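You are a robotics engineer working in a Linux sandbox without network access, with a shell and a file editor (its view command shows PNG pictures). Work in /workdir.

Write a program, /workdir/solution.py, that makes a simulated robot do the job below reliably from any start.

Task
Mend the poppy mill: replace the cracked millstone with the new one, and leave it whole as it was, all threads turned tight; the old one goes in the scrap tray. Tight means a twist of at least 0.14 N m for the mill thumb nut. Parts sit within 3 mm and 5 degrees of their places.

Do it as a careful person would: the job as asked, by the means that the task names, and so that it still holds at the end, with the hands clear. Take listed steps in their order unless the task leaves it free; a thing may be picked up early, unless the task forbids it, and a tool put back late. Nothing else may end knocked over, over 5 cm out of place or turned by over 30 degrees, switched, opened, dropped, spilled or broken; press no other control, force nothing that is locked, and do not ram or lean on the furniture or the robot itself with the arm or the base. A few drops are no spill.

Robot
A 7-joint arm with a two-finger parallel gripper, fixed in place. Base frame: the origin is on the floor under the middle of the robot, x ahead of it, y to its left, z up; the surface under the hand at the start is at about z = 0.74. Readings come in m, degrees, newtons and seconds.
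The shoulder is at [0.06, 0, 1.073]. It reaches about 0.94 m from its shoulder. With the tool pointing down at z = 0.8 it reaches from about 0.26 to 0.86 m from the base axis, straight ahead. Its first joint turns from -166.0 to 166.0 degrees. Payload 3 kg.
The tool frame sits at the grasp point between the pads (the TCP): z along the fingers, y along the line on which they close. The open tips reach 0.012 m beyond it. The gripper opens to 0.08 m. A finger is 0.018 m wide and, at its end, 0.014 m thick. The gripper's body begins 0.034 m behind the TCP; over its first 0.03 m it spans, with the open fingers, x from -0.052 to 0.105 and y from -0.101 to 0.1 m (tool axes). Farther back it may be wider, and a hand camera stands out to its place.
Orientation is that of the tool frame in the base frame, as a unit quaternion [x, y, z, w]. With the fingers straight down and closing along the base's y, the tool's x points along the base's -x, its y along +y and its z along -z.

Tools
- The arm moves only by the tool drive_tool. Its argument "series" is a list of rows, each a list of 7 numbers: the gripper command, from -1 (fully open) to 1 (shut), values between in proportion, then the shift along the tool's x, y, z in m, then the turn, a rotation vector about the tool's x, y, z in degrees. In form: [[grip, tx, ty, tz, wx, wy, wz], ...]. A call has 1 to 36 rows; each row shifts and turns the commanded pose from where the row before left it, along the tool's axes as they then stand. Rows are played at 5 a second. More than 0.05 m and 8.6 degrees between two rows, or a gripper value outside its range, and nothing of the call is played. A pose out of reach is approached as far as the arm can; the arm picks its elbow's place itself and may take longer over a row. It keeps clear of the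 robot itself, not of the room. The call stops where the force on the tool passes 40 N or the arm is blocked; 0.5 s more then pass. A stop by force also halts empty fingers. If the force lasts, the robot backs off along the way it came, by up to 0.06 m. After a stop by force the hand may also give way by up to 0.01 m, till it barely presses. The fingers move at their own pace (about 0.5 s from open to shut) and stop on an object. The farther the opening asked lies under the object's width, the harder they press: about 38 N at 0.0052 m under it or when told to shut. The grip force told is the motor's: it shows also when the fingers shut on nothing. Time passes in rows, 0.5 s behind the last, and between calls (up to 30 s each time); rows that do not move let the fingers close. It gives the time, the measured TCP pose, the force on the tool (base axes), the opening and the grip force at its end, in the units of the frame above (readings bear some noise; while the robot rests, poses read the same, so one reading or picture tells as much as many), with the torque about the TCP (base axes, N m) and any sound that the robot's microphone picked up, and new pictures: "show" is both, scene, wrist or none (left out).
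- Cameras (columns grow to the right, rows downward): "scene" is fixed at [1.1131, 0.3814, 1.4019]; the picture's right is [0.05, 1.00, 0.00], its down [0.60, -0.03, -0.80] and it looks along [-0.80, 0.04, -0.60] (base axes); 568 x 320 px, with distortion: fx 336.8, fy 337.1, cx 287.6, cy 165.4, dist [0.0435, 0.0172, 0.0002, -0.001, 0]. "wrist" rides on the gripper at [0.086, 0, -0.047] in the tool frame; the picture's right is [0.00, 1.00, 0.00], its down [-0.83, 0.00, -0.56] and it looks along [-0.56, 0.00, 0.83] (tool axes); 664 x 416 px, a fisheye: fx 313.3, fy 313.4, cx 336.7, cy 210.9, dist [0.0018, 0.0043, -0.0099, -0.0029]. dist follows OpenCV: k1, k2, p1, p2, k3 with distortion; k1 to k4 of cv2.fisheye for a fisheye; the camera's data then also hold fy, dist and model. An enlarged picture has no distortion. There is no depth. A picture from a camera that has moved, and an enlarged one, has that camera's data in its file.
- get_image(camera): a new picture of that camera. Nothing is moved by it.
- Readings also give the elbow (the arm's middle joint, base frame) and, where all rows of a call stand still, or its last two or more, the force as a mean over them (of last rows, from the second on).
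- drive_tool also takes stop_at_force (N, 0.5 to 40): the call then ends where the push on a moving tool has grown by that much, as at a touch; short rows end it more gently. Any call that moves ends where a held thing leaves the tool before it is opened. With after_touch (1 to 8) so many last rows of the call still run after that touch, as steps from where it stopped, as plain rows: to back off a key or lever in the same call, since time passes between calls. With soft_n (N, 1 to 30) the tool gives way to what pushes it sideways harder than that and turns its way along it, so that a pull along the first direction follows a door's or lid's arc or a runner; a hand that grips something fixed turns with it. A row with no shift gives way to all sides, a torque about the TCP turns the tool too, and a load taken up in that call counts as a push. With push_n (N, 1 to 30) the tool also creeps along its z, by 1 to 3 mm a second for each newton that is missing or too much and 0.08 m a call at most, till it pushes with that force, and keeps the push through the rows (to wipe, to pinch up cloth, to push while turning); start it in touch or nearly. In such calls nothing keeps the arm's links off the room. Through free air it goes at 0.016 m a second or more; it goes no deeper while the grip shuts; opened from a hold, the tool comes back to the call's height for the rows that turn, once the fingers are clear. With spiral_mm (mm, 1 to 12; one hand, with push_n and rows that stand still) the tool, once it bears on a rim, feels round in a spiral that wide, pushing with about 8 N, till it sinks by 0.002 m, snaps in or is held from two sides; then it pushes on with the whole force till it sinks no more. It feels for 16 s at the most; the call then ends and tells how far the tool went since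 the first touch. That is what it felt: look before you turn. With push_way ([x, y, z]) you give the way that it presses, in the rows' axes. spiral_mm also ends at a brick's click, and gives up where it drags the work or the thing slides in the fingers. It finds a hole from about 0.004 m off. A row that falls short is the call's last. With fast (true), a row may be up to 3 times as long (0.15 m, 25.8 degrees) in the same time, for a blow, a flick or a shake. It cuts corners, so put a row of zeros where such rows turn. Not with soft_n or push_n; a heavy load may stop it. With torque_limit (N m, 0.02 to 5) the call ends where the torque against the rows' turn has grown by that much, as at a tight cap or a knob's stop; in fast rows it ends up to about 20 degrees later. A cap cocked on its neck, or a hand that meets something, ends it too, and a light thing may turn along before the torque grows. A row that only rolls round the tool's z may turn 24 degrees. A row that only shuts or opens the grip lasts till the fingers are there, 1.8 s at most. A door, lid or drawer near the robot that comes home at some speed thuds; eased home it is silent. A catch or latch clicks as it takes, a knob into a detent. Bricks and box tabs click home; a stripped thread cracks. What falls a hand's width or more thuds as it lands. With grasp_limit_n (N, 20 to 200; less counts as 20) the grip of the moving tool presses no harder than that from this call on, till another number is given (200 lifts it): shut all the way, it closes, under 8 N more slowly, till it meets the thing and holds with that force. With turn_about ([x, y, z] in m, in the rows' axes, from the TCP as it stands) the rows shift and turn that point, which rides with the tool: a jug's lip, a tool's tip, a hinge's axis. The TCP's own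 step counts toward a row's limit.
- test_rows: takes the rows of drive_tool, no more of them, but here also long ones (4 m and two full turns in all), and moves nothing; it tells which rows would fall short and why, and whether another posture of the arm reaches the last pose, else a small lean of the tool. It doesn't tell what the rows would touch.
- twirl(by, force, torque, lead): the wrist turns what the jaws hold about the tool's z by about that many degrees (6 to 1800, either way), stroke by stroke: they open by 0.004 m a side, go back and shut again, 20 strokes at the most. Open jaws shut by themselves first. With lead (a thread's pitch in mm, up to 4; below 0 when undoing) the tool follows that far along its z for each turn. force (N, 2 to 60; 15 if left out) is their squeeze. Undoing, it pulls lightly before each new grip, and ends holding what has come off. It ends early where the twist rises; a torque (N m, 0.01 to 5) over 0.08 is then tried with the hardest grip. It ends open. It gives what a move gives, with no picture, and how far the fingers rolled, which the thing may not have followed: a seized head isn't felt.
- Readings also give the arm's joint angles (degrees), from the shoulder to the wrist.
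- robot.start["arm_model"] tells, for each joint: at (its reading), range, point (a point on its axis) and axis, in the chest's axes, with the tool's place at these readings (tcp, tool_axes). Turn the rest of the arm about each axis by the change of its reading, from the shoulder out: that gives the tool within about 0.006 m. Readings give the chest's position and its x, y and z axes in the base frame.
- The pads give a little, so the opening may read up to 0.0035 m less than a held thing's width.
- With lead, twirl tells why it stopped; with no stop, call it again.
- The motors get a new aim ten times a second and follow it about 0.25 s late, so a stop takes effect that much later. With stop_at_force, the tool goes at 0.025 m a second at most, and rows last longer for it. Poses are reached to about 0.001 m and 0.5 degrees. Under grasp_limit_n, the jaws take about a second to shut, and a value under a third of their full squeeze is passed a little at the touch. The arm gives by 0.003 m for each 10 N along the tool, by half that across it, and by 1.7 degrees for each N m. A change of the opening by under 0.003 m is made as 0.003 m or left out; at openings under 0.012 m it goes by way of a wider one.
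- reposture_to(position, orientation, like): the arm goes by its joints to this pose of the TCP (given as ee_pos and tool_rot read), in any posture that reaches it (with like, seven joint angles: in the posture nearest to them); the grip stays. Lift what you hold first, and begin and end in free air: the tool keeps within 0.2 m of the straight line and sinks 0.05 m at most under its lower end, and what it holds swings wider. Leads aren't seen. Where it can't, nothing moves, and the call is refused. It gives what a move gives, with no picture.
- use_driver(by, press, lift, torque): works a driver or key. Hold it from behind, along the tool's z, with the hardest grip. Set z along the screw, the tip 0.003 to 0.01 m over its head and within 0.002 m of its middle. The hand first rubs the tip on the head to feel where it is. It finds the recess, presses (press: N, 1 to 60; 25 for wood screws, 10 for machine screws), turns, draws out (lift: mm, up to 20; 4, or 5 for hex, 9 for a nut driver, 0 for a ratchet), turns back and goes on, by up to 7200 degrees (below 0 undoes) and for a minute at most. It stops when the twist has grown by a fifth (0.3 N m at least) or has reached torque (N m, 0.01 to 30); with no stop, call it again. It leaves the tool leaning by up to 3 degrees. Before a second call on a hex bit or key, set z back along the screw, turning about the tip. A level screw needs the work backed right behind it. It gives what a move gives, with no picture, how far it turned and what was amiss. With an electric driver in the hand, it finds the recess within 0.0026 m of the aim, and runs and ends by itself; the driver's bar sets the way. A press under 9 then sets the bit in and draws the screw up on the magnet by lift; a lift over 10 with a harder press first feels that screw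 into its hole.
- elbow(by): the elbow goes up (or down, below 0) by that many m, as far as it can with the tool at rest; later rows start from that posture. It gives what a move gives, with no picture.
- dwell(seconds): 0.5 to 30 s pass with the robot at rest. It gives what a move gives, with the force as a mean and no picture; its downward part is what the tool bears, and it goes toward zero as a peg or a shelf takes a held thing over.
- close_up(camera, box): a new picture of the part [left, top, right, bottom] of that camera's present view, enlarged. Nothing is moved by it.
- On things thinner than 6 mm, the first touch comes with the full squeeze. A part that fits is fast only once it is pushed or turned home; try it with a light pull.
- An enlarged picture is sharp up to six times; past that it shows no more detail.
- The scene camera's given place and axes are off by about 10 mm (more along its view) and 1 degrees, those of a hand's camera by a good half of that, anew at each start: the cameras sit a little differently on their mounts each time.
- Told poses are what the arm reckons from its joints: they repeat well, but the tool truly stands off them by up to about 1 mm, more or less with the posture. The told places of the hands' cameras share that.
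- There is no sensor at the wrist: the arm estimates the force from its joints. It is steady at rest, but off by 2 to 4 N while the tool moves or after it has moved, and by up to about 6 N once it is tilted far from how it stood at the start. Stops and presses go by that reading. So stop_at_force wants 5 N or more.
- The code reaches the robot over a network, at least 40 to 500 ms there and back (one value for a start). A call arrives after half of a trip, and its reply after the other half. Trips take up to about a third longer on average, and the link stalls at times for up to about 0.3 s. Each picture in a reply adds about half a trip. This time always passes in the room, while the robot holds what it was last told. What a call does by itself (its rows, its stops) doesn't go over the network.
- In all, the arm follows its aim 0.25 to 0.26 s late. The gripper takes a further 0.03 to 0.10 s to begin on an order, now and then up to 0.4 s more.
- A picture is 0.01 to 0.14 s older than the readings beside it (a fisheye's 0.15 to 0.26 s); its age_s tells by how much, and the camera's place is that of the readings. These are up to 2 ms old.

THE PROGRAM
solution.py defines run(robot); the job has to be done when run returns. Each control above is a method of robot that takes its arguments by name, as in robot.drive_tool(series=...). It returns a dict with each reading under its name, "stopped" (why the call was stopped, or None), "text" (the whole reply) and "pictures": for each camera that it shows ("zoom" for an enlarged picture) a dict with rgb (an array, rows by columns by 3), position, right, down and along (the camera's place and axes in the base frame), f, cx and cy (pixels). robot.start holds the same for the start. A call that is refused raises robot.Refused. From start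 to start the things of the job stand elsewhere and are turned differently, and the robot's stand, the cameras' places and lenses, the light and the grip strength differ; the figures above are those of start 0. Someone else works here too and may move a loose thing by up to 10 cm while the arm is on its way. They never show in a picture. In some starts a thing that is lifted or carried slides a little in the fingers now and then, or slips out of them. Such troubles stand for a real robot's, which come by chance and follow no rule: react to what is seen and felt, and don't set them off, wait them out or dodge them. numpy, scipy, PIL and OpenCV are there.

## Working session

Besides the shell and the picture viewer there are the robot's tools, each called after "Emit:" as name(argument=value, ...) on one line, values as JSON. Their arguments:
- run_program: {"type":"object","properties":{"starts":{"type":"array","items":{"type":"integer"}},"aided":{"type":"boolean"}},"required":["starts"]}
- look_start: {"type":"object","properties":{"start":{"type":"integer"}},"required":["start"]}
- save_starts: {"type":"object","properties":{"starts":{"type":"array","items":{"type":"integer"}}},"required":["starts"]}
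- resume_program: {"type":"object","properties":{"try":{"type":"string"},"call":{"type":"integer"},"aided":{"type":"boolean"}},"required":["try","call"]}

Start 0 reads:
clock: 0.0
ee_pos: [0.1838, 0.4856, 1.1157]
tool_rot: [-0.001, 1.0, 0.0, 0.0]
wrist_force: [0.0, 0.0, 0.0]
wrist_torque: [0.0, 0.0, 0.0]
finger_gap: 0.08
finger_force: 0.1
joint angles: [75.3, -9.7, 0.4, 123.0, 0.1, 66.8, 75.6]
elbow: [0.067, 0.0271, 1.398]
chest position: [-0.0, -0.0, 1.0731]
chest axes: [[1.0, 0.0, 0.0], [0.0, 1.0, 0.0], [0.0, 0.0, 1.0]]
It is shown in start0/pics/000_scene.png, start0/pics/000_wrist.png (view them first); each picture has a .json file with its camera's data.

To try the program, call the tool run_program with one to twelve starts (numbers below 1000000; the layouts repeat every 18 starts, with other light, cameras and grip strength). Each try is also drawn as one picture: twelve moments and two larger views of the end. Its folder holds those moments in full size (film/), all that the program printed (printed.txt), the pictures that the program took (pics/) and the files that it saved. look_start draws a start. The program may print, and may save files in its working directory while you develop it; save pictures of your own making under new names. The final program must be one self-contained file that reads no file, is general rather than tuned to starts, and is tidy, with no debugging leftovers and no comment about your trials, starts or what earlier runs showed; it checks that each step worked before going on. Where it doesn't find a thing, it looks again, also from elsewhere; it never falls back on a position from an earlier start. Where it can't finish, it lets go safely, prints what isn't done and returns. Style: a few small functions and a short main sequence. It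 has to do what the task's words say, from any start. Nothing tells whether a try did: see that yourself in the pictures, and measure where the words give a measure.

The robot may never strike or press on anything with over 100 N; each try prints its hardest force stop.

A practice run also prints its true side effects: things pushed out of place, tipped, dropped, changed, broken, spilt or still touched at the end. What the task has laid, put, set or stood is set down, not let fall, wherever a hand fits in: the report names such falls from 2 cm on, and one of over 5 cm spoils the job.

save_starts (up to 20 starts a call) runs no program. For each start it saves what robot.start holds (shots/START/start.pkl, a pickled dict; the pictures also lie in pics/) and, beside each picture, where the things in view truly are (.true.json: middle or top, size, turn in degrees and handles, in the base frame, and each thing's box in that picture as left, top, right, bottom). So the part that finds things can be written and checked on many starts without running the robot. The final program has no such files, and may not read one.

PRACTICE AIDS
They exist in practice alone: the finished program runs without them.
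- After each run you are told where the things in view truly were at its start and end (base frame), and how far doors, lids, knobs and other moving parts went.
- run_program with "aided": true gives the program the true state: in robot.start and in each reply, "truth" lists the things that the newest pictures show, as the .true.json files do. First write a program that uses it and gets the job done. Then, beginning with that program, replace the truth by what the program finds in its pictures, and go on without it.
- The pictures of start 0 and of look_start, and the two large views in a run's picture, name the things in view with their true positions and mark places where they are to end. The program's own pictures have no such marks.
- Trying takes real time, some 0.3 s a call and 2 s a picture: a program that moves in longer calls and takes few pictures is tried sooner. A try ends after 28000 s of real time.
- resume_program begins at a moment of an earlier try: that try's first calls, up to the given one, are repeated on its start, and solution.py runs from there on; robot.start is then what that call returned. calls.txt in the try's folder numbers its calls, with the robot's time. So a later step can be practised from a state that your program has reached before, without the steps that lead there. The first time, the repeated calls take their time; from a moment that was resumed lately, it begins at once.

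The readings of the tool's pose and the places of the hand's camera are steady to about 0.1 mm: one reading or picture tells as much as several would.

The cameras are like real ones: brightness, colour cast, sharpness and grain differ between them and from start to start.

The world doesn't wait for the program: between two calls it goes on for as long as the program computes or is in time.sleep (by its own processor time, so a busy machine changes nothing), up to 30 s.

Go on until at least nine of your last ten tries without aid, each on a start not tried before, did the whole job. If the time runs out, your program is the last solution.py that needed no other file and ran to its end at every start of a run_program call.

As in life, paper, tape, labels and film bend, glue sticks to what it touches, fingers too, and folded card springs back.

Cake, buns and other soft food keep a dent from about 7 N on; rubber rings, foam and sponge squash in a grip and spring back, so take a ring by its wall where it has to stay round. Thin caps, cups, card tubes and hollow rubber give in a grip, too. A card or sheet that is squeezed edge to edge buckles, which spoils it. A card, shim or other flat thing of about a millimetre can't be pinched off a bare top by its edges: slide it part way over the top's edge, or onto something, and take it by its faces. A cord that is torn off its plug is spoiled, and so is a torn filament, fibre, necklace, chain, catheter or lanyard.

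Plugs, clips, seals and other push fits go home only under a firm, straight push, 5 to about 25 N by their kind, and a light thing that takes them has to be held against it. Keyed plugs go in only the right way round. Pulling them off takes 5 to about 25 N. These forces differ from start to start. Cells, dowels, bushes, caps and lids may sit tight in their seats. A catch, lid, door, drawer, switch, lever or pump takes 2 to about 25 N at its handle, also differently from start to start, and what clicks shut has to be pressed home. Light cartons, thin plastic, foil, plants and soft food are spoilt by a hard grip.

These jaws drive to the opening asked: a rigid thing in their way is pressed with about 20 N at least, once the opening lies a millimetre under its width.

```bash
cd /workdir; ls -laR . | head -50; cat start0/pics/*.json; nproc; python3 -c "import cv2, numpy, scipy; print(cv2.__version__, numpy.__version__, scipy.__version__)"
```

```text
.:
total 16
drwxr-xr-x  4 agent agent 4096 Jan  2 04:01 .
drwxr-xr-x 22 root  root  4096 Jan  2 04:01 ..
drwxr-xr-x  2 agent agent 4096 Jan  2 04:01 pics
drwxr-xr-x  3 agent agent 4096 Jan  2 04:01 start0

./pics:
total 8
drwxr-xr-x 2 agent agent 4096 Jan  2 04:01 .
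drwxr-xr-x 4 agent agent 4096 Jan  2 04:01 ..

./start0:
total 12
drwxr-xr-x 3 agent agent 4096 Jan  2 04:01 .
drwxr-xr-x 4 agent agent 4096 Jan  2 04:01 ..
drwxr-xr-x 2 agent agent 4096 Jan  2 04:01 pics

./start0/pics:
total 716
drwxr-xr-x 2 agent agent   4096 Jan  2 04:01 .
drwxr-xr-x 3 agent agent   4096 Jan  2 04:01 ..
-rw-r--r-- 1 agent agent    271 Jan  1  1970 000_scene.json
-rw-r--r-- 1 agent agent 315544 Jan  1  1970 000_scene.png
-rw-r--r-- 1 agent agent    273 Jan  1  1970 000_wrist.json
-rw-r--r-- 1 agent agent 395409 Jan  1  1970 000_wrist.png
{"position": [1.1131, 0.3814, 1.4019], "right": [0.0452, 0.999, 0.0], "down": [0.6024, -0.0273, -0.7978], "along": [-0.7969, 0.0361, -0.603], "f": 336.8, "cx": 287.6, "cy": 165.4, "fy": 337.1, "dist": [0.0435, 0.0172, 0.0002, -0.001, 0], "model": "radial", "age_s": 0.09}{"position": [0.0971, 0.4859, 1.163], "right": [0.0004, 1.0, -0.0003], "down": [0.8275, -0.0002, 0.5615], "along": [0.5615, -0.0005, -0.8275], "f": 313.3, "cx": 336.7, "cy": 210.9, "fy": 313.4, "dist": [0.0018, 0.0043, -0.0099, -0.0029], "model": "fisheye", "age_s": 0.242}2
4.12.0 2.3.5 1.16.1
```

View /workdir/start0/pics/000_scene.png

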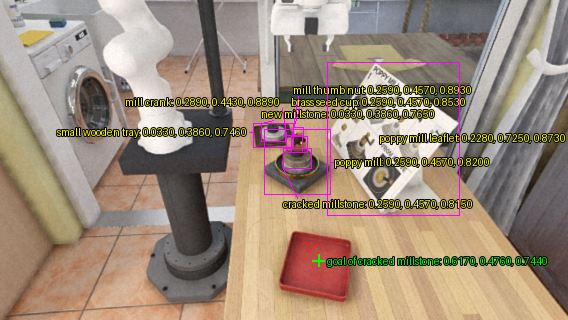

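View /workdir/start0/pics/000_wrist.png

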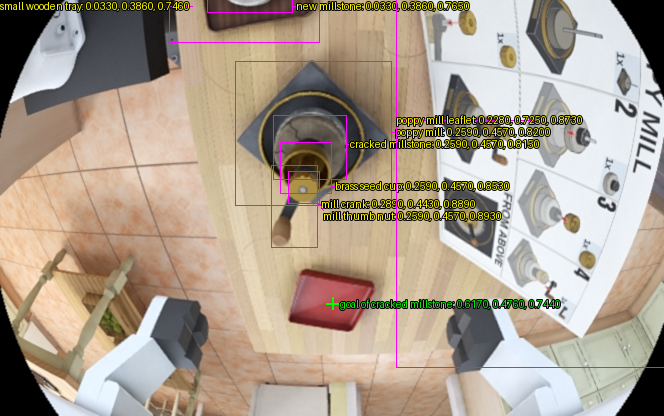

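Emit:
save_starts(starts=[0,1,2,3,4,5,6,7,8,9,10,11,12,13,14,15,16,17])

```text
shots/0: start.pkl, pics/000_scene.true.json, pics/000_wrist.true.json
shots/1: start.pkl, pics/000_scene.true.json, pics/000_wrist.true.json
shots/2: start.pkl, pics/000_scene.true.json, pics/000_wrist.true.json
shots/3: start.pkl, pics/000_scene.true.json, pics/000_wrist.true.json
shots/4: start.pkl, pics/000_scene.true.json, pics/000_wrist.true.json
shots/5: start.pkl, pics/000_scene.true.json, pics/000_wrist.true.json
shots/6: start.pkl, pics/000_scene.true.json, pics/000_wrist.true.json
shots/7: start.pkl, pics/000_scene.true.json, pics/000_wrist.true.json
shots/8: start.pkl, pics/000_scene.true.json, pics/000_wrist.true.json
shots/9: start.pkl, pics/000_scene.true.json, pics/000_wrist.true.json
shots/10: start.pkl, pics/000_scene.true.json, pics/000_wrist.true.json
shots/11: start.pkl, pics/000_scene.true.json, pics/000_wrist.true.json
shots/12: start.pkl, pics/000_scene.true.json, pics/000_wrist.true.json
shots/13: start.pkl, pics/000_scene.true.json, pics/000_wrist.true.json
shots/14: start.pkl, pics/000_scene.true.json, pics/000_wrist.true.json
shots/15: start.pkl, pics/000_scene.true.json, pics/000_wrist.true.json
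shots/16: start.pkl, pics/000_scene.true.json, pics/000_wrist.true.json
shots/17: start.pkl, pics/000_scene.true.json, pics/000_wrist.true.json
```

```bash
cd /workdir; find . -type f | head -30
```

```text
./shots/3/start.pkl
./shots/3/pics/000_wrist.true.json
./shots/3/pics/000_scene.png
./shots/3/pics/000_wrist.json
./shots/3/pics/000_scene.json
./shots/3/pics/000_scene.true.json
./shots/3/pics/000_wrist.png
./shots/8/start.pkl
./shots/8/pics/000_wrist.true.json
./shots/8/pics/000_scene.png
./shots/8/pics/000_wrist.json
./shots/8/pics/000_scene.json
./shots/8/pics/000_scene.true.json
./shots/8/pics/000_wrist.png
./shots/5/start.pkl
./shots/5/pics/000_wrist.true.json
./shots/5/pics/000_scene.png
./shots/5/pics/000_wrist.json
./shots/5/pics/000_scene.json
./shots/5/pics/000_scene.true.json
./shots/5/pics/000_wrist.png
./shots/17/start.pkl
./shots/17/pics/000_wrist.true.json
./shots/17/pics/000_scene.png
./shots/17/pics/000_wrist.json
./shots/17/pics/000_scene.json
./shots/17/pics/000_scene.true.json
./shots/17/pics/000_wrist.png
./shots/9/start.pkl
./shots/9/pics/000_wrist.true.json
```

```bash
cd /workdir; cat shots/0/pics/000_scene.true.json; echo; cat shots/0/pics/000_wrist.true.json; echo; python3 -c "
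import pickle
s=pickle.load(open('shots/0/start.pkl','rb'))
for k,v in s.items():
    if k=='pictures':
        for c,p in v.items():
            print(c,{a:(b if a!='rgb' else b.shape) for a,b in p.items()})
    else: print(k,repr(v))
"
```

```text
{"time_s": 0.0, "things": [{"name": "poppy mill", "centre": [0.259, 0.457, 0.82], "size": [0.15, 0.15, 0.161], "yaw": -45.0, "tilt": 0, "foot_top_z": [0.74, 0.901], "box": [264, 129, 330, 194]}, {"name": "new millstone", "centre": [0.033, 0.386, 0.765], "size": [0.088, 0.088, 0.042], "yaw": 5.0, "tilt": 0, "foot_top_z": [0.744, 0.786], "box": [261, 123, 285, 141]}, {"name": "brass seed cup", "centre": [0.259, 0.457, 0.853], "size": [0.054, 0.054, 0.034], "yaw": -45.0, "tilt": 0, "foot_top_z": [0.836, 0.87], "box": [291, 136, 307, 152]}, {"name": "mill crank", "centre": [0.289, 0.443, 0.889], "size": [0.087, 0.024, 0.04], "yaw": -25.0, "tilt": 3, "foot_top_z": [0.867, 0.911], "box": [286, 135, 302, 152]}, {"name": "mill thumb nut", "centre": [0.259, 0.457, 0.893], "size": [0.03, 0.03, 0.016], "yaw": -45.0, "tilt": 0, "foot_top_z": [0.885, 0.901], "box": [293, 127, 303, 136]}, {"name": "cracked millstone", "centre": [0.259, 0.457, 0.815], "size": [0.088, 0.088, 0.042], "yaw": -45.0, "tilt": 0, "foot_top_z": [0.794, 0.836], "box": [283, 148, 311, 168]}, {"name": "scrap", "top": [0.617, 0.476, 0.744], "size": [0.154, 0.144], "yaw": -15.0}, {"name": "poppy mill leaflet", "centre": [0.228, 0.725, 0.873], "size": [0.42, 0.193, 0.265], "yaw": 12.0, "tilt": 0, "foot_top_z": [0.74, 1.005], "box": [327, 62, 459, 215]}, {"name": "small wooden tray", "centre": [0.033, 0.386, 0.746], "size": [0.14, 0.14, 0.012], "yaw": 5.0, "tilt": 0, "foot_top_z": [0.74, 0.752], "box": [253, 123, 293, 147]}]}
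{"time_s": 0.0, "things": [{"name": "poppy mill", "centre": [0.259, 0.457, 0.82], "size": [0.15, 0.15, 0.161], "yaw": -45.0, "tilt": 0, "foot_top_z": [0.74, 0.901], "box": [235, 61, 391, 205]}, {"name": "new millstone", "centre": [0.033, 0.386, 0.765], "size": [0.088, 0.088, 0.042], "yaw": 5.0, "tilt": 0, "foot_top_z": [0.744, 0.786], "box": [207, -65, 292, 12]}, {"name": "brass seed cup", "centre": [0.259, 0.457, 0.853], "size": [0.054, 0.054, 0.034], "yaw": -45.0, "tilt": 0, "foot_top_z": [0.836, 0.87], "box": [280, 142, 331, 193]}, {"name": "mill crank", "centre": [0.289, 0.443, 0.889], "size": [0.087, 0.024, 0.04], "yaw": -25.0, "tilt": 3, "foot_top_z": [0.867, 0.911], "box": [271, 165, 317, 247]}, {"name": "mill thumb nut", "centre": [0.259, 0.457, 0.893], "size": [0.03, 0.03, 0.016], "yaw": -45.0, "tilt": 0, "foot_top_z": [0.885, 0.901], "box": [288, 171, 319, 203]}, {"name": "cracked millstone", "centre": [0.259, 0.457, 0.815], "size": [0.088, 0.088, 0.042], "yaw": -45.0, "tilt": 0, "foot_top_z": [0.794, 0.836], "box": [273, 115, 346, 179]}, {"name": "scrap", "top": [0.617, 0.476, 0.744], "size": [0.154, 0.144], "yaw": -15.0}, {"name": "poppy mill leaflet", "centre": [0.228, 0.725, 0.873], "size": [0.42, 0.193, 0.265], "yaw": 12.0, "tilt": 0, "foot_top_z": [0.74, 1.005], "box": [396, -109, 677, 367]}, {"name": "small wooden tray", "centre": [0.033, 0.386, 0.746], "size": [0.14, 0.14, 0.012], "yaw": 5.0, "tilt": 0, "foot_top_z": [0.74, 0.752], "box": [169, -84, 319, 42]}]}
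stopped None
text 'clock: 0.0\nee_pos: [0.1838, 0.4856, 1.1157]\ntool_rot: [-0.001, 1.0, 0.0, 0.0]\nwrist_force: [0.0, 0.0, 0.0]\nwrist_torque: [0.0, 0.0, 0.0]\nfinger_gap: 0.08\nfinger_force: 0.1\njoint angles: [75.3, -9.7, 0.4, 123.0, 0.1, 66.8, 75.6]\nelbow: [0.067, 0.0271, 1.398]\nchest position: [-0.0, -0.0, 1.0731]\nchest axes: [[1.0, 0.0, 0.0], [0.0, 1.0, 0.0], [0.0, 0.0, 1.0]]'
clock 0.0
ee_pos [0.1838, 0.4856, 1.1157]
tool_rot [-0.001, 1.0, 0.0, 0.0]
wrist_force [0.0, 0.0, 0.0]
wrist_torque [0.0, 0.0, 0.0]
finger_gap 0.08
finger_force 0.1
joint angles [75.3, -9.7, 0.4, 123.0, 0.1, 66.8, 75.6]
elbow [0.067, 0.0271, 1.398]
chest position [-0.0, -0.0, 1.0731]
chest axes [[1.0, 0.0, 0.0], [0.0, 1.0, 0.0], [0.0, 0.0, 1.0]]
scene {'position': array([1.1131, 0.3814, 1.4019]), 'right': array([0.0452, 0.999 , 0.    ]), 'down': array([ 0.6024, -0.0273, -0.7978]), 'along': array([-0.7969,  0.0361, -0.603 ]), 'f': 336.8, 'cx': 287.6, 'cy': 165.4, 'fy': 337.1, 'dist': array([ 0.0435,  0.0172,  0.0002, -0.001 ,  0.    ]), 'model': 'radial', 'age_s': 0.09, 'rgb': (320, 568, 3)}
wrist {'position': array([0.0971, 0.4859, 1.163 ]), 'right': array([ 4.e-04,  1.e+00, -3.e-04]), 'down': array([ 8.275e-01, -2.000e-04,  5.615e-01]), 'along': array([ 5.615e-01, -5.000e-04, -8.275e-01]), 'f': 313.3, 'cx': 336.7, 'cy': 210.9, 'fy': 313.4, 'dist': array([ 0.0018,  0.0043, -0.0099, -0.0029]), 'model': 'fisheye', 'age_s': 0.242, 'rgb': (416, 664, 3)}
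arm_model {'at': [75.3, -9.74, 0.36, 122.97, 0.08, 66.8, 75.57], 'range': [[-164.0, 164.0], [-99.0, 99.0], [-164.0, 164.0], [6.0, 174.0], [-164.0, 164.0], [-33.0, 179.0], [-209.0, 119.0]], 'point': [[0.06, 0.0, 0.0], [0.06, 0.0, 0.0], [0.0464, -0.0517, 0.3114], [0.0666, 0.0271, 0.3254], [0.1621, 0.4004, 0.2497], [0.1621, 0.4004, 0.2497], [0.1839, 0.4856, 0.1427]], 'axis': [[0.0, 0.0, 1.0], [-0.9673, 0.2538, 0.0], [-0.0429, -0.1636, 0.9856], [-0.9688, 0.2478, -0.0011], [0.2281, 0.8901, -0.3945], [-0.9687, 0.2483, 0.0002], [-0.0003, -0.0005, -1.0]], 'slides': [False, False, False, False, False, False, False], 'tcp': [0.1839, 0.4856, 0.0427], 'tool_axes': [[-1.0, -0.0009, 0.0003], [-0.0009, 1.0, -0.0005], [-0.0003, -0.0005, -1.0]]}
```

```bash
cd /workdir; mkdir -p tmp; python3 -c "
import pickle, json, numpy as np, cv2
ims=[];ws=[]
for i in range(18):
    s=pickle.load(open(f'shots/{i}/start.pkl','rb'))
    t=json.load(open(f'shots/{i}/pics/000_scene.true.json'))
    print(i,s['ee_pos'],s['tool_rot'],s['pictures']['scene']['position'],s['pictures']['scene']['rgb'].shape,s['pictures']['wrist']['rgb'].shape)
    ims.append(cv2.resize(s['pictures']['scene']['rgb'],(568,320)));ws.append(cv2.resize(s['pictures']['wrist']['rgb'],(568,356)))
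for k in range(2):
    cv2.imwrite(f'tmp/sc{k}.png',np.vstack([np.hstack(ims[9*k+3*j:9*k+3*j+3]) for j in range(3)])[:,:,::-1])
    cv2.imwrite(f'tmp/wr{k}.png',np.vstack([np.hstack(ws[9*k+3*j:9*k+3*j+3]) for j in range(3)])[:,:,::-1])
"
```

```text
0 [0.1838, 0.4856, 1.1157] [-0.001, 1.0, 0.0, 0.0] [1.1131 0.3814 1.4019] (320, 568, 3) (416, 664, 3)
1 [0.1795, 0.3513, 1.0823] [0.0, 1.0, -0.001, 0.0] [ 1.1207 -0.2766  1.5461] (320, 568, 3) (416, 664, 3)
2 [0.3728, 0.2899, 1.113] [0.0, 1.0, 0.0, 0.0] [ 1.189  -0.4858  1.9177] (320, 568, 3) (416, 664, 3)
3 [0.3125, 0.3625, 1.1142] [0.0, 1.0, 0.0, 0.0] [ 0.5923 -0.7567  1.763 ] (320, 568, 3) (416, 664, 3)
4 [0.3731, 0.3099, 1.0584] [0.0, 1.0, 0.0, 0.0] [ 0.9243 -0.4517  1.5072] (320, 568, 3) (416, 664, 3)
5 [0.4095, 0.0575, 1.091] [0.0, 1.0, 0.0, 0.0] [-0.1864  0.7669  1.496 ] (320, 568, 3) (416, 664, 3)
6 [-0.05, 0.4545, 1.1429] [0.0, 1.0, 0.0, 0.0] [0.6432 0.1456 1.625 ] (320, 568, 3) (416, 664, 3)
7 [0.458, 0.0456, 1.06] [0.0, 1.0, -0.001, 0.0] [ 0.7416 -0.4619  1.4198] (320, 568, 3) (416, 664, 3)
8 [0.3849, 0.2952, 1.0689] [-0.001, 1.0, 0.0, 0.0] [1.0209 0.1687 1.9073] (320, 568, 3) (416, 664, 3)
9 [0.2078, 0.4913, 1.0882] [-0.001, 1.0, 0.0, 0.0] [ 0.3659 -0.2209  1.5562] (320, 568, 3) (416, 664, 3)
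10 [0.33, -0.1865, 1.1629] [0.0, 1.0, 0.0, 0.0] [ 1.008  -0.6182  1.5137] (320, 568, 3) (416, 664, 3)
11 [0.462, 0.3029, 1.1403] [0.0, 1.0, 0.0, 0.0] [ 0.7395 -0.0784  1.4848] (320, 568, 3) (416, 664, 3)
12 [0.1334, 0.4754, 1.0824] [0.0, 1.0, 0.0, 0.0] [0.8479 0.3306 1.6058] (320, 568, 3) (416, 664, 3)
13 [0.4689, 0.2872, 1.1214] [0.0, 1.0, 0.0, 0.0] [0.9754 0.1975 1.4796] (320, 568, 3) (416, 664, 3)
14 [0.393, 0.338, 1.066] [0.0, 1.0, 0.0, 0.0] [-0.2776  0.2009  1.4705] (320, 568, 3) (416, 664, 3)
15 [0.2672, 0.4923, 1.1441] [0.0, 1.0, 0.001, 0.0] [ 1.072  -0.4138  2.0437] (320, 568, 3) (416, 664, 3)
16 [0.0642, 0.5444, 1.1368] [0.001, 1.0, 0.0, 0.0] [1.1452 0.2031 1.7184] (320, 568, 3) (416, 664, 3)
17 [-0.0777, 0.4787, 1.1055] [0.0, 1.0, 0.0, 0.0] [ 1.3858 -0.4352  1.7496] (320, 568, 3) (416, 664, 3)
```

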